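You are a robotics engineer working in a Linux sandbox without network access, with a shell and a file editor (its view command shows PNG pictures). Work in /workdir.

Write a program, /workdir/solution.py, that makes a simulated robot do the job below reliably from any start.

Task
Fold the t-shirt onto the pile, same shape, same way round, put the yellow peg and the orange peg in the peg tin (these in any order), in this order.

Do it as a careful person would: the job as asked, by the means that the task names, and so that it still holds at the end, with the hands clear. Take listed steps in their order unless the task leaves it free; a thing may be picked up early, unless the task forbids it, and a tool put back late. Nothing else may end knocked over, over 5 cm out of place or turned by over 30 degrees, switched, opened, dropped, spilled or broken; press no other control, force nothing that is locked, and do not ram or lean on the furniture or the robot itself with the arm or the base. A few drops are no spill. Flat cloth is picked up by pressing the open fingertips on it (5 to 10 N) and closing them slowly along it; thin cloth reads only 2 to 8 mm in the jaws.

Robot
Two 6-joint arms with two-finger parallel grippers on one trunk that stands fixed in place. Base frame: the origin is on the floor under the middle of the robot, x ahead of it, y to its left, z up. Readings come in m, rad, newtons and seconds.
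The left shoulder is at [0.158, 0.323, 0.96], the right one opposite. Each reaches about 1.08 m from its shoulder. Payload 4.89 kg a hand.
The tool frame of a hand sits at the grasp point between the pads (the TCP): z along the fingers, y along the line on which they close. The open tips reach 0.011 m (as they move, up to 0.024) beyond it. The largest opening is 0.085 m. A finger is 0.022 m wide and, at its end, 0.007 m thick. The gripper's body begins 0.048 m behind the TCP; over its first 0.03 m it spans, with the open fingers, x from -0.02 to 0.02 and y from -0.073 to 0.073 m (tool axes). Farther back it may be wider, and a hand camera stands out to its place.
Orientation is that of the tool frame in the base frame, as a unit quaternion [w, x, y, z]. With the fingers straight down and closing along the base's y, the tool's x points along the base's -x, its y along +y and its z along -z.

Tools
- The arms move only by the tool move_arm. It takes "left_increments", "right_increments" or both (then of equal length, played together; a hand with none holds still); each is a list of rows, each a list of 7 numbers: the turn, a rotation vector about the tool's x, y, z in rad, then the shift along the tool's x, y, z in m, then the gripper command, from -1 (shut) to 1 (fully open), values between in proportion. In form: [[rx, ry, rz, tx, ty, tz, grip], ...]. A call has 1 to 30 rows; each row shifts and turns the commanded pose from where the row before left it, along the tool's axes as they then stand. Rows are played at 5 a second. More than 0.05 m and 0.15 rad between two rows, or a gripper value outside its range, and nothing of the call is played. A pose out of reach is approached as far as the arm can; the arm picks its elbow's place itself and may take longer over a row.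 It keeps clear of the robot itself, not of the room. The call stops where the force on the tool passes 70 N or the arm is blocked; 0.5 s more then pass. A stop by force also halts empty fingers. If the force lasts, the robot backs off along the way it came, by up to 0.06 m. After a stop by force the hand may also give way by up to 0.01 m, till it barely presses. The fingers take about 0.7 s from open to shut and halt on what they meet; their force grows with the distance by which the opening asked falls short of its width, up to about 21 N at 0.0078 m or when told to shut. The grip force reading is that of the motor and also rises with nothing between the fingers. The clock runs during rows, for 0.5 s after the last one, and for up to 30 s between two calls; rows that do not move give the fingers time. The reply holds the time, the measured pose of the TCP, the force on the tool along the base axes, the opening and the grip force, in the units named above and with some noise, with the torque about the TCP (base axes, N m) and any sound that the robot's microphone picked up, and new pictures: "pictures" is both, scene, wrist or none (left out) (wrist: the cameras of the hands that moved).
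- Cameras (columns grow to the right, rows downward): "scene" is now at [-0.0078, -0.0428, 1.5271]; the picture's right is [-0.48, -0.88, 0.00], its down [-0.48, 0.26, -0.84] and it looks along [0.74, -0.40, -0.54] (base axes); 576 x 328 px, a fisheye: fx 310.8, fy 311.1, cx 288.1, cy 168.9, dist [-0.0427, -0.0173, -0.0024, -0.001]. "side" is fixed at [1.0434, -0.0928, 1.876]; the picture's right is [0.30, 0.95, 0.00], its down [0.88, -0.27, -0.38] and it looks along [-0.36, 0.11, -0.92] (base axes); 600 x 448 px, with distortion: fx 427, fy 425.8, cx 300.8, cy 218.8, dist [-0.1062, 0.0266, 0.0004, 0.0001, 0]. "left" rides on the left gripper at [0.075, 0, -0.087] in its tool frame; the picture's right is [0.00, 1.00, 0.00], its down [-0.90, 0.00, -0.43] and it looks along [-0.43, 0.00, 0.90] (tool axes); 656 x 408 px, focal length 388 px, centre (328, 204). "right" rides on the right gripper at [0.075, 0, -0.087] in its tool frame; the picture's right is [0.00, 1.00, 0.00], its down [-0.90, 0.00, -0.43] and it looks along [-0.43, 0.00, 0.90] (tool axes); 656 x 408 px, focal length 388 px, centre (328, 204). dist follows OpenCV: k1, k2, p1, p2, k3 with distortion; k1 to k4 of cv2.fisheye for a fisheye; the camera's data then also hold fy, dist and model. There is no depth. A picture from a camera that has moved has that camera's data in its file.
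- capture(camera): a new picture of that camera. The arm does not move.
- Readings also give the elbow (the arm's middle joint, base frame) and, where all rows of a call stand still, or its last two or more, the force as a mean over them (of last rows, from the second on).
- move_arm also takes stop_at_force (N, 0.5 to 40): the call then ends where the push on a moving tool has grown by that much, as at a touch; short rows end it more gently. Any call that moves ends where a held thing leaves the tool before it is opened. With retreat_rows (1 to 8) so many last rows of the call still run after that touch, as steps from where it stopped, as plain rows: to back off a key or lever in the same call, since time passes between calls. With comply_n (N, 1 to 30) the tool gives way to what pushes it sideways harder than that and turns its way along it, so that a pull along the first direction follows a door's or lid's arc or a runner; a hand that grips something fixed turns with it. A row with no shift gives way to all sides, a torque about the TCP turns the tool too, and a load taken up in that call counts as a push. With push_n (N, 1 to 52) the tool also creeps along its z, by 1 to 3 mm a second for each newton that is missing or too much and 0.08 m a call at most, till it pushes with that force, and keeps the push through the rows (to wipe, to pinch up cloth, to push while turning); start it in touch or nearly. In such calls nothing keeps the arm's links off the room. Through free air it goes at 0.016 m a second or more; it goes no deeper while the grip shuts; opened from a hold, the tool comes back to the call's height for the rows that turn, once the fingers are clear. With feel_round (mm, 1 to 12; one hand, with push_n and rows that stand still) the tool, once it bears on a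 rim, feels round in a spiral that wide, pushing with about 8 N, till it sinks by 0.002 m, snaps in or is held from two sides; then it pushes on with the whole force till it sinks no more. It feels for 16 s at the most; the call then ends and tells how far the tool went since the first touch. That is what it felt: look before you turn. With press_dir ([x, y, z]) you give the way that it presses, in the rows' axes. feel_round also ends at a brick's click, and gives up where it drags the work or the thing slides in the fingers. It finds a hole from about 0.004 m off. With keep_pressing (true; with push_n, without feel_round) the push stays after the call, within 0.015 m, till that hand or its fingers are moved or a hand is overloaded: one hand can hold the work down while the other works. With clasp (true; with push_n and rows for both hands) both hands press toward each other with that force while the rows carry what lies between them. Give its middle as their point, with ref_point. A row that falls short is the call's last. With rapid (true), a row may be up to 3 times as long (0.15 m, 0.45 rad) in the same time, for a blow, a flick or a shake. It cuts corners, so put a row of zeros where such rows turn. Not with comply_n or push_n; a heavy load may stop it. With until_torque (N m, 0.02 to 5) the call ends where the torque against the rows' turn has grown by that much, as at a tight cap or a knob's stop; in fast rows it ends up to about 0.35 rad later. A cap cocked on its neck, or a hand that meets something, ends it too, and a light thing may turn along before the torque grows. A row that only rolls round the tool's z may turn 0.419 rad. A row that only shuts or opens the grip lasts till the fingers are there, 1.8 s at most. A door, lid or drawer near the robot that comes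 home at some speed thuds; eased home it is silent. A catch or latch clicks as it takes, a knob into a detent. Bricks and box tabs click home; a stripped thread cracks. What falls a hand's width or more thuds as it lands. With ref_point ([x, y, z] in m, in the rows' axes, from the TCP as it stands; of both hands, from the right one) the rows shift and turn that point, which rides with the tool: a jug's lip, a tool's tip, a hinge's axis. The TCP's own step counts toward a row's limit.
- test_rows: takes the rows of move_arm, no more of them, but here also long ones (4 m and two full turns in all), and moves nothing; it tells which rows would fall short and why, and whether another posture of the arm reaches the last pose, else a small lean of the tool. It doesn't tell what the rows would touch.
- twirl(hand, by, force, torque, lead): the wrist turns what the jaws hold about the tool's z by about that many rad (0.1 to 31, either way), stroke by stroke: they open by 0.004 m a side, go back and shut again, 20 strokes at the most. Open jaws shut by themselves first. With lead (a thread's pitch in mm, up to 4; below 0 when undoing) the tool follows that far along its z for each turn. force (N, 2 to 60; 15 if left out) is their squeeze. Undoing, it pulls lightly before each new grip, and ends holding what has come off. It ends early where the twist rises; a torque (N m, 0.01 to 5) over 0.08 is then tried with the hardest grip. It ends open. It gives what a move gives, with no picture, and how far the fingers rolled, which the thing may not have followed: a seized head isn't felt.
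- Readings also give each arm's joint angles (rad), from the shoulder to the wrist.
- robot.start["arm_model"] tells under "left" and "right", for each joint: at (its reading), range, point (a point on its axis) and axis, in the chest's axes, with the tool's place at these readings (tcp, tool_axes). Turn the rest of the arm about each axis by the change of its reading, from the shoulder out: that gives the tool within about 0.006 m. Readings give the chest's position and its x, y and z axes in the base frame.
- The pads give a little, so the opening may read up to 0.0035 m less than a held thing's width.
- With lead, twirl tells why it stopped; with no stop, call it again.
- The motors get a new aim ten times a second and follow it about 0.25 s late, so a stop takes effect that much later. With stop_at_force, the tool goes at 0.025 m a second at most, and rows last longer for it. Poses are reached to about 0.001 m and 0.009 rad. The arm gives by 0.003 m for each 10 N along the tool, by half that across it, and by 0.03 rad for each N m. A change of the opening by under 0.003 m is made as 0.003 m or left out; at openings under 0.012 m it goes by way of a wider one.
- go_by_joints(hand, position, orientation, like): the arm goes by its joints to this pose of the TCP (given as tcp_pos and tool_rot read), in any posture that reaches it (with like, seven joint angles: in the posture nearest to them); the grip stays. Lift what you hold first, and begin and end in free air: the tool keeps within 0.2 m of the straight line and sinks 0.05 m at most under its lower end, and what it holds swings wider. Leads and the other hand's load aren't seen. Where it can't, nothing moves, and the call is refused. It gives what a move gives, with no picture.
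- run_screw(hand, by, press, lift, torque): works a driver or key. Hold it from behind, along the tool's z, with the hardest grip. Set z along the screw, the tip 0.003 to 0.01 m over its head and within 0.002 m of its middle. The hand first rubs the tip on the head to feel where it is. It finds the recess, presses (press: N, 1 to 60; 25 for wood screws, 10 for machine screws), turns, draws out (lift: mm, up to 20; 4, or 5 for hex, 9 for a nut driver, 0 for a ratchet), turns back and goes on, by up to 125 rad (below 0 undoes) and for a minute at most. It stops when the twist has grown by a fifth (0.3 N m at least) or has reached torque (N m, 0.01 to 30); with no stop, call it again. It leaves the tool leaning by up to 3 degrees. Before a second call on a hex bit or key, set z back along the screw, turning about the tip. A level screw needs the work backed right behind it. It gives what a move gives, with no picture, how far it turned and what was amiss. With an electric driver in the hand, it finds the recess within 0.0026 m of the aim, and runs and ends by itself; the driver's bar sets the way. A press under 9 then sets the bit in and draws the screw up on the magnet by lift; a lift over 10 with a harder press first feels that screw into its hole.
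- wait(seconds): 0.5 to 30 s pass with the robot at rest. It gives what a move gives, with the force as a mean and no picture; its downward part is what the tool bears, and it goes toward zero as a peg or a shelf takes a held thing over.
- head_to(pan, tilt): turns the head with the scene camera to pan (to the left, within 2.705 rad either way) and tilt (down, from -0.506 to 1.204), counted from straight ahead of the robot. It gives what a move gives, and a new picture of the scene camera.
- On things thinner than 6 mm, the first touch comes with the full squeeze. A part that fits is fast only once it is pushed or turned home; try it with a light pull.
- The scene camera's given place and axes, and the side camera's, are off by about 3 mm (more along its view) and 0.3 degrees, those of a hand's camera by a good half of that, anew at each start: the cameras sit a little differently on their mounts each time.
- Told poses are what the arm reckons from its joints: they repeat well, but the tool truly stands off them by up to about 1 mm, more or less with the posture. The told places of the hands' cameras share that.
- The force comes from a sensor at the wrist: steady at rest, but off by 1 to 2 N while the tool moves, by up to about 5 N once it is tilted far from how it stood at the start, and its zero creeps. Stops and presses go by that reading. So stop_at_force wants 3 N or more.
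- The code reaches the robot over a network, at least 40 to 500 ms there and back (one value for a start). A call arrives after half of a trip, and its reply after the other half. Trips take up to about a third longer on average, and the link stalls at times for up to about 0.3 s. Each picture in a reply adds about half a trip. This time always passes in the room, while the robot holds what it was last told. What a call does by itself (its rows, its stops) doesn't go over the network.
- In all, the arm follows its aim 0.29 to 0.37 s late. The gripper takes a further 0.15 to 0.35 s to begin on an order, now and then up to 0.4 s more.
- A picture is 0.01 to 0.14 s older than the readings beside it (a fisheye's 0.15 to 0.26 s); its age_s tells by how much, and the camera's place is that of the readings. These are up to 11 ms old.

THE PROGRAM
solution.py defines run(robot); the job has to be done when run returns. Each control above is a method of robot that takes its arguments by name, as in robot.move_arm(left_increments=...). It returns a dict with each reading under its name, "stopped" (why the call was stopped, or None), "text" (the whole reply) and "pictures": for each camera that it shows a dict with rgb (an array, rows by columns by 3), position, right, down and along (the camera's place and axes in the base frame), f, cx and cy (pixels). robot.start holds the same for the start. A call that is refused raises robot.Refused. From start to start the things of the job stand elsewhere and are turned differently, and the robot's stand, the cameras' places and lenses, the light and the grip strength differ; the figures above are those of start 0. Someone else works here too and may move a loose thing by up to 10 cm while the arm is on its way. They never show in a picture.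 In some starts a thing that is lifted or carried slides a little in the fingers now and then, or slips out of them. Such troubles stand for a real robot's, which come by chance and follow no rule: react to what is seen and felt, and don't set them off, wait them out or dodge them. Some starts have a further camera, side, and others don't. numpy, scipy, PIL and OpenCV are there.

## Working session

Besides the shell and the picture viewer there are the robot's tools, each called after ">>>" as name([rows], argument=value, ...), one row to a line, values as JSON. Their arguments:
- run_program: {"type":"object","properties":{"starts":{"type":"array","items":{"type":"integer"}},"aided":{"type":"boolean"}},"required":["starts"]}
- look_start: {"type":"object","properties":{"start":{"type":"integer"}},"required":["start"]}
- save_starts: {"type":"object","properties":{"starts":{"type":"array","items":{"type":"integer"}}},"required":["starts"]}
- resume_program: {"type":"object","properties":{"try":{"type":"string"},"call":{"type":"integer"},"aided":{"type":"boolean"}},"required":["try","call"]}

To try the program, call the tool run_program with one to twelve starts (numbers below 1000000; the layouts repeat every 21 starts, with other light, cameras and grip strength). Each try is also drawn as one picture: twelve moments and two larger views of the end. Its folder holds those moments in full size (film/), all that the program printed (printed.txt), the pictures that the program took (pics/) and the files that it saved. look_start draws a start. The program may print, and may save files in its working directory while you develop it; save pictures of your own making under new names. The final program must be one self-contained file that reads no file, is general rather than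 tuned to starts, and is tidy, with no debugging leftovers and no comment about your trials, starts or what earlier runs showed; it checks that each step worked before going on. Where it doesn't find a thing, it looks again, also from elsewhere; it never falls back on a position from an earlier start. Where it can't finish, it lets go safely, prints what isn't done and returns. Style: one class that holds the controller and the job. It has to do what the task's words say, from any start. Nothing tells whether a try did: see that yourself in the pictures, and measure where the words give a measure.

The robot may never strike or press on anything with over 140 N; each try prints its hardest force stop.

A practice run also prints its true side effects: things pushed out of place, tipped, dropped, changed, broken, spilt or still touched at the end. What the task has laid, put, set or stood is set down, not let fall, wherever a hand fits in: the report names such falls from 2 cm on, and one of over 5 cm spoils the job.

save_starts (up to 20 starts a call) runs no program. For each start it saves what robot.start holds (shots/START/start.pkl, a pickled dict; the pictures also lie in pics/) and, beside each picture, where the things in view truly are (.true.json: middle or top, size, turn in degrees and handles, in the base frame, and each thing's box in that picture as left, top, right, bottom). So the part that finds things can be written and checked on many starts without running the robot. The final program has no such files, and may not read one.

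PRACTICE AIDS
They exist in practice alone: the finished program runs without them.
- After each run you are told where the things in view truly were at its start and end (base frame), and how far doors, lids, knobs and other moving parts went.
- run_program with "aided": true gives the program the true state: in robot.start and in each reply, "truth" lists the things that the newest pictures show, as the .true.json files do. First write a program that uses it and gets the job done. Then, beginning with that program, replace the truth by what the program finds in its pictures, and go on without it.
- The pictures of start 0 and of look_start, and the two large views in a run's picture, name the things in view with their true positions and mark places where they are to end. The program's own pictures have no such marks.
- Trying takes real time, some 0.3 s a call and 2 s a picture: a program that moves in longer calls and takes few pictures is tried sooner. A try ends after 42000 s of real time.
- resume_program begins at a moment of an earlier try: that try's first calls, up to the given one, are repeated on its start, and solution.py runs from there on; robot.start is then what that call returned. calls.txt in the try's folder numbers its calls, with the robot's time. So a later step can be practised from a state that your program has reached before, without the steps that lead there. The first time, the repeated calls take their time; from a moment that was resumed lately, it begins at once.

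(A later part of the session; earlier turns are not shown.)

```bash
cd /workdir; wc -l src/main.py dev/*.py; cat src/main.py | sed -n 1,420p
```

```text
  1064 src/main.py
    25 dev/arms.py
    27 dev/cam.py
   308 dev/cloth.py
    15 dev/d1.py
    15 dev/e1.py
    33 dev/e2.py
    19 dev/e3.py
   104 dev/e4.py
    15 dev/e5.py
    12 dev/endv.py
    26 dev/fake.py
    14 dev/grid.py
    27 dev/h.py
   152 dev/jit.py
    25 dev/k1.py
     3 dev/kvar.py
   113 dev/lib.py
    54 dev/log.py
    31 dev/pv.py
     8 dev/r1.py
    32 dev/r2.py
    40 dev/r3.py
    53 dev/r4.py
    15 dev/sheet.py
   119 dev/simrobot.py
    29 dev/stage.py
    36 dev/t1.py
    53 dev/t2.py
    22 dev/t3.py
    22 dev/t4.py
    21 dev/t5.py
    14 dev/top.py
    14 dev/vtest.py
    18 dev/vtest2.py
    36 dev/w1.py
    30 dev/w2.py
    40 dev/w3.py
    33 dev/w4.py
    83 dev/world.py
    57 dev/y1.py
  2857 total
"""Fold a crumpled t-shirt onto its pile, then put two pegs in the peg tin.

Places are complex numbers in the table's frame: the real part is the depth from
the table's near edge, the imaginary part runs to the left along that edge.
Heights are counted from the table top.
"""
from collections import namedtuple

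import cv2
import numpy as np
from scipy.spatial.transform import Rotation

# A pose of the fingertips. `lean` is the way the fingers point, as long as their angle from upright.
Pose = namedtuple("Pose", "at height yaw lean width")
Place = namedtuple("Place", "at yaw")

HANDS = ("left", "right")
SIDE = {"left": 1, "right": -1}
DEG = np.pi / 180
DOWN = np.diag([-1.0, 1.0, -1.0])
FULL_OPENING = 0.085
USUAL_TABLE_HEIGHT = 0.74
FRONT_FACE = 0.016  # seen from the head, the table's front face adds this much to its top
UPRIGHT_REACH = 0.915
CORNERS = np.array([1 + 1j, -1 + 1j, -1 - 1j, 1 - 1j])
PEGS = ("yellow peg", "orange peg")
PINCH_WIDTH = 0.035
HEM_HALF = 0.209  # from the hem to the waist, where the shirt is halved
WAIST_DEPTH = 0.16  # drawn this far onto the table, the halved shirt's open end juts over the edge
FOLD_LINE = 0.08  # from the shirt's middle to the line by which it is carried
CLAMP_LEAN = 70 * DEG
LAYER = 0.0012  # what one layer of cloth reads between the fingers
# The hands' way down to the pile: how far beside its middle, and how high above it.
Z_FOLD = ((0.09, 0.3), (-0.025, 0.205), (-0.095, 0.168), (-0.08, 0.132), (-0.025, 0.095), (0.02, 0.038),
          (0.048, 0.025), (0.068, 0.023))

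# Colours as (log red/green, log blue/green), counted from the colour of the table's wood.
COLOURS = {
    "wood": lambda r, b: (abs(r) < 0.11) & (abs(b) < 0.13),
    "shirt": lambda r, b: (b - r > 0.8) & (b > 0.3),
    "print": lambda r, b: (b < 0.15) & (r > -0.3),
    "pile": lambda r, b: (r > 0.22) & (b > 0.14),
    "tin": lambda r, b: (r < -0.36) & (b < 0.2),
    "yellow peg": lambda r, b: (b < -0.4) & (r < 0.24) & (r > -0.3),
    "orange peg": lambda r, b: (r > 0.3) & (b < -0.1),
}
# The height at which a thing's outline is seen, and the least area and greatest radius of that outline.
OUTLINES = {
    "shirt": (0.006, 0.012, 0.35),
    "pile": (0.03, 0.028, 0.2),
    "tin": (0.036, 0.008, 0.125),
    "yellow peg": (0.011, 0.0003, 0.065),
    "orange peg": (0.011, 0.0003, 0.065),
}


class LaundryRobot:
    def __init__(self, robot):
        self.robot = robot
        self.readings = dict(robot.start)
        self.table_z = USUAL_TABLE_HEIGHT
        self.origin, self.inward = 0j, 1 + 0j
        self.table_ends = (0.0, 0.0)
        self.places = {}
        self.aim = {}
        self.picked = {}
        self.picture = None
        self.pile = self.pile_home = self.pile_spot = self.pile_size = self.pile_height = None
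        self.tin_home = self.shirt_line = self.halving_line = self.packet_offset = None
        self.read_aims()

    # ------------------------------------------------------------------ geometry

    @staticmethod
    def unit(angle):
        return np.exp(1j * angle)

    @staticmethod
    def wrap(angle, about=0.0, period=2 * np.pi):
        return about + (angle - about + period / 2) % period - period / 2

    @staticmethod
    def tip_length(width):
        """How far the fingertips reach beyond the TCP at this opening."""
        return np.sqrt(0.0572 ** 2 - max(width / 2 - 0.005, 0) ** 2) - 0.0332

    @staticmethod
    def distance_to_line(points, start, end):
        along = np.clip(((points - start) / (end - start + 1e-9)).real, 0, 1)
        return abs(points - start - along * (end - start))

    @staticmethod
    def rectangle(points):
        """The smallest rectangle round the points: its Place (yaw along its length) and size."""
        (x, y), (a, b), angle = cv2.minAreaRect(np.c_[points.real, points.imag].astype(np.float32))
        return Place(complex(x, y), angle * DEG + (a < b) * np.pi / 2), complex(max(a, b), min(a, b))

    def to_base(self, at, height):
        flat = self.origin + np.asarray(at) * self.inward
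        return np.stack([flat.real, flat.imag, np.broadcast_to(self.table_z + height, flat.shape)], -1)

    def to_table(self, point):
        return (complex(point[0], point[1]) - self.origin) / self.inward

    def shoulder(self, hand):
        return self.to_table(self.robot.start["arm_model"][hand]["point"][0])

    def heading(self, hand, at):
        return np.angle(at - self.shoulder(hand))

    def tool_frame(self, pose):
        """The TCP and the tool's axes in the base frame."""
        lean = pose.lean * self.inward
        axes = (Rotation.from_rotvec([lean.imag, -lean.real, 0])
                * Rotation.from_rotvec([0, 0, pose.yaw + np.angle(self.inward)])).as_matrix() @ DOWN
        return self.to_base(pose.at, pose.height) - self.tip_length(pose.width) * axes[:, 2], axes

    def measured_pose(self, hand, width, about):
        w, x, y, z = self.readings[hand + "_tool_rot"]
        axes = Rotation.from_quat([x, y, z, w]).as_matrix()
        tip = np.array(self.readings[hand + "_tcp_pos"]) + self.tip_length(width) * axes[:, 2]
        lean = np.arccos(np.clip(-axes[2, 2], -1, 1)) * self.unit(np.arctan2(axes[1, 2], axes[0, 2]))
        upright = Rotation.from_rotvec([-lean.imag, lean.real, 0]).as_matrix() @ axes @ DOWN
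        yaw = np.arctan2(upright[1, 0], upright[0, 0]) - np.angle(self.inward)
        return Pose(self.to_table(tip), tip[2] - self.table_z, self.wrap(yaw, about), lean / self.inward, width)

    def spare_reach(self, hand, pose):
        """How much farther the arm could stretch in this pose."""
        tilt, length = abs(pose.lean), 0.242 + self.tip_length(pose.width)
        aside = pose.lean * np.sinc(tilt / np.pi)
        wrist = pose.at - length * aside - self.shoulder(hand)
        rise = self.table_z + pose.height + length * np.cos(tilt) - self.robot.start["chest position"][2]
        ahead = self.unit(np.angle(wrist) + SIDE[hand] * np.arcsin(np.minimum(0.134 / abs(wrist), 1)))
        pitch = np.arctan2((aside / ahead).real, np.cos(tilt))
        return 0.817 - np.hypot((wrist / ahead).real - 0.1 * np.cos(pitch), rise - 0.1 * np.sin(pitch))

    def in_reach(self, hand, pose):
        """The pose, leaned away from the shoulder as far as the arm needs to get there."""
        step = 2 * DEG * self.unit(self.heading(hand, pose.at))
        while self.spare_reach(hand, pose) < 0.01 and abs(pose.lean) < 75 * DEG:
            pose = pose._replace(lean=pose.lean + step)
        return pose

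    def level_in_reach(self, hand, pose):
        """The pose brought into reach, first by the lean that keeps both fingertips level."""
        step = 2 * DEG * self.unit(self.wrap(pose.yaw, self.heading(hand, pose.at), np.pi))
        while self.spare_reach(hand, pose) < 0.01 and abs(pose.lean + step) < 38 * DEG:
            pose = pose._replace(lean=pose.lean + step)
        return self.in_reach(hand, pose)

    def grip_pose(self, hand, at, yaw, width, play=0.0, most_lean=42):
        """A pose with both fingertips level, as upright and as near this yaw as reach allows, or None."""
        heading = self.heading(hand, at)
        turns = np.arange(-play, play + 1, 5)
        options = sorted(((lean, turn) for lean in range(0, most_lean + 1, 3) for turn in turns),
                         key=lambda option: option[0] + 0.7 * abs(option[1]))
        for lean, turn in options:
            way = self.wrap(yaw + turn * DEG, heading, np.pi)
            pose = Pose(at, 0.0, way, lean * DEG * self.unit(way), width)
            if self.spare_reach(hand, pose) > 0.01:
                return pose
        return None

    # ------------------------------------------------------------------ motion

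    def call(self, control, **arguments):
        reply = getattr(self.robot, control)(**arguments)
        self.readings.update(reply)
        return reply

    def read_aims(self):
        for hand in HANDS:
            width = min(self.readings[hand + "_opening"], FULL_OPENING)
            self.aim[hand] = self.measured_pose(hand, width, 0.0)

    def force(self, hand):
        return np.array(self.readings[hand + "_ft_force"])

    def opening(self, hand):
        return self.readings[hand + "_opening"]

    def move(self, *steps, **options):
        """Play the steps and tell whether the hands got to their end.

        A step maps hands to poses; "stride" is its longest row (m), "rows" their least number.
        """
        hands = [hand for hand in HANDS if any(hand in step for step in steps)]
        rows = {hand: [] for hand in hands}
        for step in steps:
            goals = {hand: step.get(hand, self.aim[hand]) for hand in hands}
            stride, count = step.get("stride", 0.048), step.get("rows", 1)
            for hand, goal in goals.items():
                start = self.aim[hand]
                shift = np.linalg.norm(self.tool_frame(goal)[0] - self.tool_frame(start)[0])
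                turn = np.hypot(goal.yaw - start.yaw, abs(goal.lean - start.lean))
                count = max(count, int(np.ceil(max(shift / stride, turn / (2.9 * max(stride, 0.048))))))
            for hand, goal in goals.items():
                rows[hand] += self.rows_between(self.aim[hand], goal, count)
                self.aim[hand] = goal
        for first in range(0, len(rows[hands[0]]), 30):
            part = {hand + "_increments": rows[hand][first:first + 30] for hand in hands}
            table = np.concatenate(list(part.values()))
            rapid = (np.linalg.norm(table[:, :3], axis=1).max() > 0.149
                     or np.linalg.norm(table[:, 3:6], axis=1).max() > 0.0499)
            reply = self.call("move_arm", **part, **options, **({"rapid": True} if rapid else {}))
            if reply["stopped"]:
                break
        misses = [self.settle_aim(hand, reply["stopped"], hand not in steps[-1]) for hand in hands]
        return not reply["stopped"] and max(misses) < 0.03

    def settle_aim(self, hand, stopped, resting):
        """Return how far a hand is from its aim, and take its measured place as the aim if it
        was stopped, fell short or rests in free air."""
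        aim = self.aim[hand]
        measured = self.measured_pose(hand, aim.width, aim.yaw)
        miss = np.linalg.norm(self.tool_frame(aim)[0] - self.tool_frame(measured)[0])
        astray = stopped or miss > 0.012
        if astray and np.hypot(measured.yaw - aim.yaw, abs(measured.lean - aim.lean)) > 0.03:
            self.aim[hand] = measured
        elif astray or resting and np.linalg.norm(self.force(hand)) < 3:
            self.aim[hand] = aim._replace(at=measured.at, height=measured.height)
        return miss

    def rows_between(self, start, goal, count):
        rows = []
        tcp, axes = self.tool_frame(start)
        for index in range(1, count + 1):
            pose = Pose(*(a + (b - a) * index / count for a, b in zip(start, goal)))
            next_tcp, next_axes = self.tool_frame(pose)
            row = [*Rotation.from_matrix(axes.T @ next_axes).as_rotvec(), *(axes.T @ (next_tcp - tcp)),
                   np.clip(2 * pose.width / FULL_OPENING - 1, -1, 1)]
            rows.append([float(value) for value in row])
            tcp, axes = next_tcp, next_axes
        return rows

    def raised(self, hand, pose, height):
        return self.in_reach(hand, pose._replace(height=height))

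    def rest_pose(self, hand):
        return Pose(self.shoulder(hand) + 0.4, 0.3, 0.0, 0j, FULL_OPENING)

    def travel(self, goals, clearance=0.12):
        """Steps that take hands to these poses, up and over whatever lies on the table."""
        up = {hand: self.raised(hand, self.aim[hand], clearance)
              for hand in goals if self.aim[hand].height < clearance - 0.01}
        over = {hand: self.raised(hand, goal, max(goal.height, clearance)) for hand, goal in goals.items()}
        steps = [{**up, "stride": 0.07}] if up else []
        steps.append({**over, "stride": 0.12})
        if any(goal.height < clearance for goal in goals.values()):
            steps.append({**goals, "stride": 0.06})
        return steps

    def rest(self):
        self.move(*self.travel({hand: self.rest_pose(hand) for hand in HANDS}))

    def with_other_resting(self, hand, pose):
        return {**{other: self.rest_pose(other) for other in HANDS}, hand: pose}

    def touch(self, hand, at, expected):
        """Feel for the height of a surface."""
        pose = self.in_reach(hand, Pose(at, expected + 0.03, self.heading(hand, at), 0j, 0.0))
        self.move(*self.travel(self.with_other_resting(hand, pose), expected + 0.12), {"rows": 2})
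        if self.move({hand: pose._replace(height=expected - 0.04)}, stop_at_force=5):
            raise RuntimeError("felt no surface where one was expected")
        return self.aim[hand].height - 0.009 * np.sin(abs(pose.lean))

    # ------------------------------------------------------------------ vision

    @staticmethod
    def project(camera, points):
        ray = (points - camera["position"]) @ np.array([camera["right"], camera["down"], camera["along"]]).T
        flat = (ray[..., 0] + 1j * ray[..., 1]) / np.maximum(ray[..., 2], 1e-3)
        if camera.get("model") == "fisheye":
            angle = np.minimum(np.arctan(abs(flat)), 1.3)
            flat = flat / (abs(flat) + 1e-9) * angle * np.polyval([*camera["dist"][::-1], 1], angle ** 2)
        return (camera["f"] * flat.real + camera["cx"],
                camera.get("fy", camera["f"]) * flat.imag + camera["cy"])

    @staticmethod
    def tints(picture):
        """Log red/green, log blue/green and log brightness of each pixel, counted from the wood's."""
        logs = np.log(cv2.GaussianBlur(picture["rgb"].astype(np.float32), (0, 0), 0.6) + 4)
        tints = np.dstack([logs[..., 0] - logs[..., 1], logs[..., 2] - logs[..., 1], logs[..., 1]])
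        lit = tints[tints[..., 2] > 3.5]
        counts, reds, blues = np.histogram2d(lit[:, 0], lit[:, 1], [40, 50], [[0.05, 0.45], [-0.7, -0.2]])
        counts = cv2.GaussianBlur(counts, (0, 0), 2)
        peaks = (counts == cv2.dilate(counts, np.ones((7, 7)))) & (counts >= 0.12 * counts.max())
        yellowest = blues[:-1] < blues[peaks.any(axis=0).argmax()] + 0.12
        red, blue = np.unravel_index((counts * yellowest).argmax(), counts.shape)
        wood = lit[(abs(lit[:, 0] - reds[red]) < 0.06) & (abs(lit[:, 1] - blues[blue]) < 0.06)]
        return tints - (np.median(wood, axis=0) if len(wood) > 500 else np.float32([0.22, -0.39, 4.6]))

    def top_view(self, picture, centre, half, height, step):
        """A grid of places round the centre, and the tints that the picture shows there at this height."""
        if "tints" not in picture:
            picture["tints"] = self.tints(picture)
        ticks = np.arange(-half, half, step)
        grid = centre + ticks[:, None] + 1j * ticks[None, :]
        columns, rows = self.project(picture, self.to_base(grid, height))
        return grid, cv2.remap(picture["tints"], columns.astype(np.float32), rows.astype(np.float32),
                               cv2.INTER_LINEAR, borderValue=(0, 0, -9))

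    @staticmethod
    def coloured(view, name, darkest=-1.7):
        return COLOURS[name](view[..., 0], view[..., 1]) & (view[..., 2] > darkest)

    @staticmethod
    def morph(mask, operation, size):
        kernel = cv2.getStructuringElement(cv2.MORPH_ELLIPSE, (size, size))
        return cv2.morphologyEx(mask.astype(np.uint8), operation, kernel) > 0

    @staticmethod
    def patches(mask):
        """The mask's patches with their holes filled, largest first."""
        contours, _ = cv2.findContours(mask.astype(np.uint8), cv2.RETR_EXTERNAL, cv2.CHAIN_APPROX_NONE)
        return [cv2.drawContours(np.zeros(mask.shape, np.uint8), [contour], 0, 1, -1) > 0
                for contour in sorted(contours, key=cv2.contourArea, reverse=True)[:6]]

    def on_table(self, at, margin=0.0):
        return ((at.real > margin) & (at.real < 0.7 - margin)
                & (at.imag > self.table_ends[0] + margin) & (at.imag < self.table_ends[1] - margin))

    def outline(self, picture, name, centre, half, step, whole=True):
        """The places that a thing covers, or None; unless `whole`, a part of it may be hidden."""
        height, area, radius = OUTLINES[name]
        grid, view = self.top_view(picture, centre, half, height, step)
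        blurred = name in PEGS and not whole
        mask = self.coloured(view * (2, 2, 1) if blurred else view, name)
        mask = self.morph(mask & self.on_table(grid, 0.025 if blurred else 0.0), cv2.MORPH_CLOSE, 5)
        hidden = view[..., 2] < -1.25
        hidden[[0, -1], :] = hidden[:, [0, -1]] = True
        patches = self.patches(self.morph(mask, cv2.MORPH_OPEN, 3))
        for patch in sorted(patches, key=lambda patch: -(view[patch, :2] ** 4).sum()):
            points = grid[patch]
            if len(points) * step ** 2 < area * (1 if whole else 0.3) or abs(points - points.mean()).max() > radius:
                continue
            inner, outer = (self.morph(patch, cv2.MORPH_DILATE, 2 * int(gap / step) + 1) for gap in (0.008, 0.018))
            ring = outer & ~inner & self.on_table(grid)
            if self.coloured(view, "wood")[ring].mean() > 0.35 and (hidden[ring].mean() < 0.08 or not whole):
                return points
        return None

    def scene_picture(self, pan):
        return self.call("head_to", pan=float(pan), tilt=0.72)["pictures"]["scene"]

    def look_at(self, hand, at, height, way=None):
        """A picture of this place from a hand's camera."""
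        way = self.heading(hand, at) if way is None else way
        pose = Pose(at + (0.09 - 0.58 * height) * self.unit(way), height, way, 0j, FULL_OPENING)
        while self.spare_reach(hand, pose) < 0.01:
            pose = pose._replace(at=pose.at - 0.01 * self.unit(way))
        self.move(*self.travel(self.with_other_resting(hand, pose)), {"rows": 1})
        self.picture = self.call("capture", camera=hand)["pictures"][hand]
        return self.picture

    def nearer_hand(self, *places):
        return min(HANDS, key=lambda hand: max(abs(at - self.shoulder(hand)) for at in places))

    def find_table(self, picture):
        """Set the table's frame from the straight edge of wood that faces the robot."""
        grid, view = self.top_view(picture, self.to_table((0.6, 0)), 1.2, 0.0, 0.005)
        wood = self.morph(self.coloured(view, "wood", -0.75), cv2.MORPH_CLOSE, 3)
        top = np.any([np.zeros_like(wood)] + [patch for patch in self.patches(self.morph(wood, cv2.MORPH_OPEN, 7))
                                              if patch.sum() > 2500], axis=0)
        if top.sum() < 8000:
            return False
        inner = self.origin + grid[top][::10] * self.inward
        rim = self.origin + grid[top & ~self.morph(top, cv2.MORPH_ERODE, 3)] * self.inward

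        def edge_points(angle):
            depth = (rim / self.unit(angle)).real
            lines = np.percentile((inner / self.unit(angle)).real, 8) - np.arange(0, 0.2, 0.004)
            near = abs(depth - lines[:, None]) < 0.007
            return rim[near[near.sum(axis=1).argmax()]]

        rough = max(np.arange(-60, 60, 0.5) * DEG, key=lambda angle: len(edge_points(angle)))
        edge = edge_points(rough) / self.unit(rough)
        if len(edge) < 80 or not 0.3 < edge.real.mean() < 1.0:
            return False
        self.inward = self.unit(rough - np.arctan(np.polyfit(edge.imag, edge.real, 1)[0]))
        self.origin = (np.median((edge_points(rough) / self.inward).real) + FRONT_FACE) * self.inward
        self.table_ends = (0.0, 0.0)
        self.widen_table(picture)
        self.read_aims()
        return True

    def widen_table(self, picture):
        """Let the table's ends take in all of its top that the picture shows."""
        grid, view = self.top_view(picture, 0j, 1.3, 0.0, 0.005)
        wood = self.coloured(view, "wood", -0.75)
        bands = [wood[(grid.real[:, 0] > depth) & (grid.real[:, 0] < depth + 0.06)].mean(axis=0) > 0.9
                 for depth in (0.01, 0.2, 0.4)]
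        top = np.r_[self.table_ends, grid.imag[0, self.morph(np.any(bands, axis=0)[None], cv2.MORPH_OPEN, 9)[0]]]
        self.table_ends = (top.min(), top.max())

    def rough_place(self, picture, name):
        points = self.outline(picture, name, 0.3 + 1j * np.mean(self.table_ends), 0.9, 0.003, whole=False)
        return None if points is None else points.mean()

    def sightings(self, name):
        """Where a thing may be: where it was last seen, then where the head and the hands see it."""
        yield self.places.get(name)
        self.rest()
        yield self.rough_place(self.scene_picture(np.angle(self.inward)), name)
        for at in 0.24 + 1j * np.linspace(self.table_ends[0] + 0.15, self.table_ends[1] - 0.2, 5):
            self.widen_table(self.look_at(self.nearer_hand(at), at, 0.42))
            yield self.rough_place(self.picture, name)

    def inspect(self, name):
        """Look at a thing from close by and return its outline."""
        height, half, step = (0.31, 0.36, 0.0015) if name in ("shirt", "pile") else (0.2, 0.22, 0.001)
        for at in self.sightings(name):
            for extra in (0.0, 0.1, 0.05):
                if at is None:
                    break
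                picture = self.look_at(self.nearer_hand(at), at, height + extra)
                points = self.outline(picture, name, at, half, step)
                if points is not None:
                    self.places[name] = points.mean()
                    return points
```

```bash
cd /workdir; sed -n 420,760p src/main.py
```

```text
                    return points
                at = self.rough_place(picture, name)
        raise RuntimeError(f"the {name} is nowhere to be seen")

    def glance(self, picture):
        """Note roughly where everything is, and look for what this picture does not show."""
        for name in OUTLINES:
            at = self.rough_place(picture, name)
            if at is None:
                self.inspect(name)
            else:
                self.places[name] = at

    def survey(self):
        """Find the table and, roughly, everything on it."""
        self.rest()
        if not any(self.find_table(self.scene_picture(pan)) for pan in (0, -0.7, 0.7)):
            raise RuntimeError("the table is nowhere to be seen")
        picture = self.scene_picture(np.angle(self.inward))
        self.find_table(picture)
        self.glance(picture)

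    # ------------------------------------------------------------------ pegs and tin

    def peg_place(self, name):
        points = self.inspect(name)
        middle = points.mean()
        yaw = np.angle(((points - middle) ** 2).sum()) / 2
        along = ((points - middle) / self.unit(yaw)).real
        return Place(middle + (along.max() + along.min()) / 2 * self.unit(yaw), yaw)

    def tin_place(self):
        return self.rectangle(self.inspect("tin"))

    def carry(self, hand, grip, goal, lift, thickness, opening):
        """Grip a thing, carry it to the goal and set it down; tell whether it stayed in the hand."""
        def holding():
            return thickness[0] < self.opening(hand) < thickness[1]

        above = self.with_other_resting(hand, grip._replace(height=grip.height + 0.05))
        if not self.move(*self.travel(above), {hand: grip}):
            return False
        self.move({hand: grip._replace(width=0.0), "rows": 3}, {"rows": 2})
        grip, goal = self.aim[hand], goal._replace(width=0.0)
        held = holding() and self.move({hand: grip._replace(height=grip.height + lift)},
                                       {hand: goal._replace(height=goal.height + lift), "stride": 0.04},
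                                       {hand: goal._replace(height=goal.height + min(lift, 0.02))}) and holding()
        if held:
            self.move({hand: goal._replace(height=goal.height - 0.001)}, stop_at_force=4)
        opened = self.aim[hand]._replace(width=opening)
        self.move({hand: opened, "rows": 2}, {"rows": 2}, {hand: self.raised(hand, opened, 0.09)})
        return held

    def move_peg(self, name, peg, goal, floor=0.0):
        """Take a peg to a Place; a goal without a yaw keeps the peg's own."""
        hand = self.nearer_hand(peg.at, goal.at)
        grip = self.grip_pose(hand, peg.at, peg.yaw, 0.045, play=35)
        if grip is None:
            raise RuntimeError(f"the {name} is out of reach")
        skew = abs(self.wrap(grip.yaw - peg.yaw, 0, np.pi))
        grip = grip._replace(height=0.004 + 0.011 * np.sin(abs(grip.lean)), width=0.042 + 0.04 * skew)
        yaw = grip.yaw if goal.yaw is None else self.wrap(goal.yaw, self.heading(hand, goal.at), np.pi)
        down = Pose(goal.at, grip.height + floor, yaw, abs(grip.lean) * self.unit(yaw), 0.0)
        if self.carry(hand, grip, self.in_reach(hand, down), 0.065, (0.009, 0.026), 0.027):
            self.places[name] = goal.at
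        else:
            self.places[name] = self.aim[hand].at

    def slide_tin(self, goal):
        """Hold the tin by its rim and move it, just clear of the table, to a Place."""
        for _ in range(4):
            tin, size = self.tin_place()
            turn = self.wrap(goal.yaw - tin.yaw, 0, np.pi)
            if abs(tin.at - goal.at) < 0.015 and abs(turn) < 10 * DEG:
                return
            hand = self.nearer_hand(tin.at, goal.at)
            options = []
            for wall in range(4):
                way = self.unit(tin.yaw + wall * np.pi / 2)
                rim = way * ((size.imag if wall % 2 else size.real) / 2 - 0.004)
                yaw = self.wrap(np.angle(way) + np.pi / 2, self.heading(hand, tin.at), np.pi)
                for lean in np.arange(0, 36, 5) * DEG:
                    grip = Pose(tin.at + rim, 0.018, yaw, lean * self.unit(yaw), 0.04)
                    down = Pose(goal.at + rim * self.unit(turn), 0.018, yaw + turn,
                                lean * self.unit(yaw + turn), 0.0)
                    spare = min(self.spare_reach(hand, grip), self.spare_reach(hand, down))
                    twisted = abs(down.yaw - self.heading(hand, down.at)) > 150 * DEG
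                    options.append((lean + abs(rim) + twisted + 100 * max(0.01 - spare, 0), grip, down))
            _, grip, down = min(options, key=lambda option: option[0])
            held = self.carry(hand, grip, down, 0.005, (0.0012, 0.009), 0.04)
            self.places["tin"] = goal.at if held else self.aim[hand].at
        raise RuntimeError("the tin would not go where it should")

    def free_spot(self, start, radius, allowed):
        """The handiest place for a thing of this size among those that the test allows."""
        spots = (np.arange(0, 0.6, 0.01)[:, None] + 1j * np.arange(-1.2, 1.2, 0.01)).ravel()
        spots = spots[self.on_table(spots, radius + 0.015) & allowed(spots)]
        if not len(spots):
            raise RuntimeError("there is no free place on the table")
        stretch = np.min([np.maximum(abs(spots - self.shoulder(hand)), abs(start - self.shoulder(hand)) - 0.1)
                          for hand in HANDS], axis=0)
        return spots[np.argmin(abs(spots - start) + 6 * np.maximum(stretch - UPRIGHT_REACH, 0))]

    def clear_of_work(self, at):
        """How far places are from the strip of table on which the shirt and the pile will move."""
        return np.maximum(at.real - 0.35, at.imag - self.halving_line - 0.21)

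    def make_room(self):
        """Move the pegs and the tin out of the way, as far as they are in it."""
        home = parking = self.tin_place()[0].at
        if self.clear_of_work(home) < 0.05:
            parking = self.free_spot(home, 0.07, lambda at: self.clear_of_work(at) > 0.055)
        for name, other in zip(PEGS, PEGS[::-1]):
            def room(at):
                return np.minimum(self.clear_of_work(at) - 0.03, self.distance_to_line(at, home, parking) - 0.125)

            for _ in range(3):
                at = self.places[name]
                if self.clear_of_work(at) > 0.02 and (parking == home or room(at) > -0.015):
                    break
                peg = self.peg_place(name)
                spot = self.free_spot(peg.at, 0.035, lambda at: (room(at) > 0) & (abs(at - self.places[other]) > 0.1))
                self.move_peg(name, peg, Place(spot, 0.0))
        if parking != home:
            self.tin_home, _ = self.tin_place()
            deep = parking.real - 0.35 > parking.imag - self.halving_line - 0.21
            self.slide_tin(Place(parking, np.pi / 2 if deep else 0.0))

    def lies_in_tin(self, name, tin, size):
        """Whether the last picture shows the whole peg within the tin's walls."""
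        grid, view = self.top_view(self.picture, tin.at, 0.15, 0.015, 0.001)
        local = (grid - tin.at) / self.unit(tin.yaw)
        peg = self.morph(self.coloured(view * (1.8, 1.8, 1), name, -2.5), cv2.MORPH_OPEN, 3)
        inside = local[peg & (abs(local.real) < size.real / 2) & (abs(local.imag) < size.imag / 2)]
        return len(inside) > 250 and self.rectangle(inside)[1].real > 0.055

    def put_pegs_in_tin(self):
        yaw = None
        for name, side in zip(PEGS, (1, -1)):
            for _ in range(6):
                tin, size = self.tin_place()
                yaw = tin.yaw if yaw is None else self.wrap(tin.yaw, yaw, np.pi)
                if self.lies_in_tin(name, tin, size):
                    break
                peg = self.peg_place(name)
                hand = self.nearer_hand(peg.at, tin.at)
                if abs(peg.at - self.shoulder(hand)) > UPRIGHT_REACH + 0.07:
                    spot = self.free_spot(peg.at, 0.05, lambda at: np.min(
                        [abs(at - self.places[thing]) - (0.22 if thing in ("shirt", "pile") else 0.13)
                         for thing in OUTLINES if thing != name], axis=0) > 0)
                    self.move_peg(name, peg, Place(spot, None))
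                    continue
                self.move_peg(name, peg, Place(tin.at + side * (0.018 + 0.014j) * self.unit(yaw), yaw), floor=0.004)
            else:
                raise RuntimeError(f"the {name} is not in the tin")

    # ------------------------------------------------------------------ the pile

    def measure_pile(self):
        """Find the pile's size, its height and the end at which its collar lies."""
        points = self.inspect("pile")
        (at, yaw), self.pile_size = self.rectangle(points)
        local = (points - at) / self.unit(yaw)
        middle = local.real[abs(local.imag) < 0.02]
        notch_ahead = self.pile_size.real / 2 - middle.max() > self.pile_size.real / 2 + middle.min()
        self.pile = Place(at, self.wrap(yaw + (0 if notch_ahead else np.pi)))
        self.pile_height = self.touch("right", at - 0.04 * self.unit(self.pile.yaw), 0.04)

    def see_pile(self, loaded):
        """Where the pile is now, with or without the shirt on it."""
        if loaded:
            self.places["shirt"] = self.pile.at
            at, yaw = self.packet_place()
            yaw = self.wrap(yaw - self.packet_offset.yaw, self.pile.yaw, np.pi / 2)
            at -= self.packet_offset.at * self.unit(yaw)
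        else:
            self.places["pile"] = self.pile.at
            (at, yaw), _ = self.rectangle(self.inspect("pile"))
            yaw = self.wrap(yaw, self.pile.yaw, np.pi)
        self.pile = Place(at, yaw)
        self.places["pile"] = at

    def push_contact(self, start, goal):
        """For pushes along arcs between Places: the way to push in the pile's frame, the point
        of its side to push on, and how hard such a push is to keep steady (above 1: too hard)."""
        turn = goal.yaw - start.yaw
        way = (goal.at - start.at) * self.unit(-start.yaw - turn / 2) / np.sinc(turn / 2 / np.pi)
        feet = 0.46 * (CORNERS.real * self.pile_size.real + 1j * CORNERS.imag * self.pile_size.imag)
        friction = self.unit(np.angle(way[..., None] + 1j * turn[..., None] * feet))
        moment = (np.conj(feet) * friction).imag.sum(-1)
        quarter = np.round(np.angle(friction.sum(-1)) / (np.pi / 2))
        normal = self.unit(quarter * np.pi / 2)
        force = friction.sum(-1) / normal + 1e-6
        depth = np.where(quarter % 2, self.pile_size.imag, self.pile_size.real) / 2
        span = (self.pile_size.real + self.pile_size.imag) / 2 - depth
        offset = -(moment + depth * force.imag) / force.real
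        difficulty = np.maximum(abs(np.angle(force)) / (24 * DEG), abs(offset) / (span - 0.04))
        return normal, (1j * np.clip(offset, 0.05 - span, span - 0.05) - depth) * normal, difficulty

    def along_arc(self, start, goal, part):
        turn = goal.yaw - start.yaw
        bend = self.unit((part - 1) * turn / 2) * np.sinc(part * turn / 2 / np.pi) / np.sinc(turn / 2 / np.pi)
        return Place(start.at + (goal.at - start.at) * part * bend, start.yaw + part * turn)

    def pusher(self, place, normal, contact, gap, lean):
        """The pose of the open fingers, this far from a point of the pile's side; leaning back, they
        meet its top first."""
        way = normal * self.unit(place.yaw)
        at = place.at + contact * self.unit(place.yaw) - (gap + 0.013 + 0.035 * max(-lean, 0)) * way
        return Pose(at, 0.003 + 0.011 * abs(lean), np.angle(way), lean * way, 0.078)

    def push_cost(self, start, goal, loaded, left_limit):
        normal, contact, difficulty = self.push_contact(start, goal)
        cost = 1 + abs(goal.at - start.at) + 3 * difficulty ** 2 + 30 * np.maximum(difficulty - 0.55, 0)
        for part in (0.0, 0.33, 0.67, 1.0):
            place = self.along_arc(start, goal, part)
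            poses = [self.pusher(place, normal, contact, 0.025, lean * DEG) for lean in (4 if loaded else -20, 20)]
            spares = [self.spare_reach("right", pose) for pose in poses]
            most = np.maximum(*spares)
            trespass = [0.005 - most, (0.025 - most) / 30, spares[1] - 0.58, poses[1].at.imag + 0.025 - left_limit]
            if part:
                at, way = place.at, self.unit(place.yaw)
                width = (abs(way.imag) * self.pile_size.real + abs(way.real) * self.pile_size.imag) / 2
                trespass += [0.08 - at.real, at.real - 0.3, at.imag + width - left_limit,
                             self.table_ends[0] + 0.14 - at.imag]
            cost = cost + 1000 * np.maximum(np.max(trespass, axis=0), 0)
        return cost

    def next_push(self, goal, loaded, left_limit):
        """The end of the first push on the easiest way of up to four pushes to the goal."""
        random = np.random.default_rng(0)
        lateral, yaws = zip(*((place.at.imag, place.yaw) for place in (self.pile_home, self.pile_spot)))
        at = np.r_[self.pile.at, goal.at, random.uniform(0.085, 0.28, 400)
                   + 1j * random.uniform(min(lateral) - 0.15, max(lateral) + 0.05, 400)]
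        yaw = np.r_[self.pile.yaw, goal.yaw, random.uniform(min(yaws) - 0.25, max(yaws) + 0.25, 400)]
        cost = self.push_cost(Place(at[:, None], yaw[:, None]), Place(at[None, :], yaw[None, :]), loaded, left_limit)
        np.fill_diagonal(cost, 0)
        to_goal = cost[:, 1]
        for _ in range(2):
            to_goal = (cost + to_goal).min(axis=1)
        best = 1 + np.argmin((cost[0] + to_goal)[1:])
        return Place(at[best], yaw[best])

    def push_pile(self, goal):
        """Push the lowest garment along an arc with the right hand's open fingers."""
        normal, contact, _ = self.push_contact(Place(*map(np.array, self.pile)), Place(*map(np.array, goal)))
        length = abs(goal.at - self.pile.at) + 0.1 * abs(goal.yaw - self.pile.yaw)
        track = [self.along_arc(self.pile, goal, part) for part in np.linspace(0, 1, 2 + int(length / 0.03))]
        middle = track[len(track) // 2]
        twist = self.wrap(middle.yaw + np.angle(normal), self.heading("right", middle.at), np.pi) - middle.yaw

        def beside(place, gap):
            poses = [self.pusher(place, normal, contact, gap, lean * DEG)._replace(yaw=place.yaw + twist)
                     for lean in sorted(range(-24, 25, 4), key=lambda lean: abs(lean - 12.5))]
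            return max(poses, key=lambda pose: min(self.spare_reach("right", pose), 0.008))

        first = beside(self.pile, 0.025)
        if self.move(*self.travel({"right": first._replace(height=0.03)}, 0.13), {"rows": 1}):
            self.move({"right": first}, *({"right": beside(place, 0.0)} for place in track), {"rows": 1},
                      {"right": beside(goal, 0.025)})
            self.pile = goal

    def slide_pile(self, goal, loaded, left_limit, slack):
        """Push the pile till it stands within this distance of a Place, and turned about as little."""
        for attempt in range(9):
            miss = max(abs(self.pile.at - goal.at), 0.1 * abs(self.pile.yaw - goal.yaw))
            if miss < slack + 0.003 * max(attempt - 3, 0):
                return
            self.push_pile(self.next_push(goal, loaded, left_limit))
            self.see_pile(loaded)
        raise RuntimeError("the pile would not go where it should")

    def plan_work(self):
        """Choose where the pile will stand, as far right as the left hand can work, and the shirt will lie."""
        lines = np.arange(*self.table_ends, 0.005)
        stretch = abs(0.2 + 0.088j + 1j * lines - self.shoulder("left"))
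        line = min(lines[stretch < max(1.0, stretch.min() + 0.008)].min(), self.table_ends[1] - 0.56)
        self.pile_spot = Place(complex(0.115, line), -96 * DEG)
        self.halving_line = line + 0.35
        self.shirt_line = min(line + 0.32, self.shoulder("left").imag - 0.11)

    # ------------------------------------------------------------------ the shirt

    def holds_cloth(self, hand):
        return self.opening(hand) > LAYER

    def pinch(self, grips, taut=False):
        """Press the open fingertips on the cloth, close them and lift a little, till each hand holds some.

        On cloth that lies taut, the hands draw together by as much as their fingers gather between them.
        """
        middle = np.mean([pose.at for pose in {**self.aim, **grips}.values()])
        grips = {hand: self.level_in_reach(hand, pose._replace(height=0.05)) for hand, pose in grips.items()}

        def at(height, gathered=0.0, shut=False):
            poses = {}
            for hand, pose in grips.items():
                inward = np.angle(middle - pose.at)
                slack = taut * gathered * pose.width / 2 * abs(np.sin(inward - pose.yaw)) * self.unit(inward)
                poses[hand] = pose._replace(at=pose.at + slack, width=0.0 if shut else pose.width,
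                                            height=height + 0.011 * np.sin(abs(pose.lean)))
            return poses

        self.move(*self.travel(at(0.05), 0.1), {"rows": 1})
        for depth in (0.0005, 0.001, 0.002):
            self.move(at(0.008), {**at(-depth), "rows": 2}, *[at(-depth, 0.4)] * taut, {**at(-depth, 1, True), "rows": 4},
                      {"rows": 2}, at(0.003, 1, True), {"rows": 1}, {**at(0.018, 1, True), "rows": 2}, {"rows": 2})
            jammed = [hand for hand in grips if self.opening(hand) > 5.7 * LAYER and depth < 0.002]
            grips = {hand: pose._replace(at=pose.at + 0.004 * self.unit(np.angle(middle - pose.at)))
                     for hand, pose in grips.items() if hand in jammed or not self.holds_cloth(hand)}
            if not grips:
                self.picked = dict(self.aim)
                return
            self.move({**at(0.035), "rows": 2}, {"rows": 1})
        raise RuntimeError("the fingers got no hold of the shirt")

    def let_go(self, away, opening=0.035):
        """Open the hands and draw them off the cloth, each by its shift."""
        opened = {hand: self.aim[hand]._replace(width=opening, height=self.aim[hand].height + 0.003) for hand in away}
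        self.move({**opened, "rows": 2}, {"rows": 1},
                  {hand: self.raised(hand, pose._replace(at=pose.at + away[hand]), pose.height + 0.07)
                   for hand, pose in opened.items()})

    def carry_cloth(self, *steps):
        """Move with cloth in both hands and tell whether it stayed there; if not, put it back."""
        if self.move(*steps) and all(map(self.holds_cloth, HANDS)):
            return True
        self.put_back()
        return False

    def put_back(self):
        self.move(self.picked)
        self.let_go({hand: 0j for hand in HANDS})

    def heap_mismatch(self, points):
        """The area in which the right hand's camera shows the shirt elsewhere than on these places."""
        step = 0.003
        picture = self.call("capture", camera="right")["pictures"]["right"]
        grid, view = self.top_view(picture, points.mean(), 0.25, 0.01, step)
        cells = np.round((points - grid[0, 0]) / step)
        before = np.zeros(grid.shape, bool)
```

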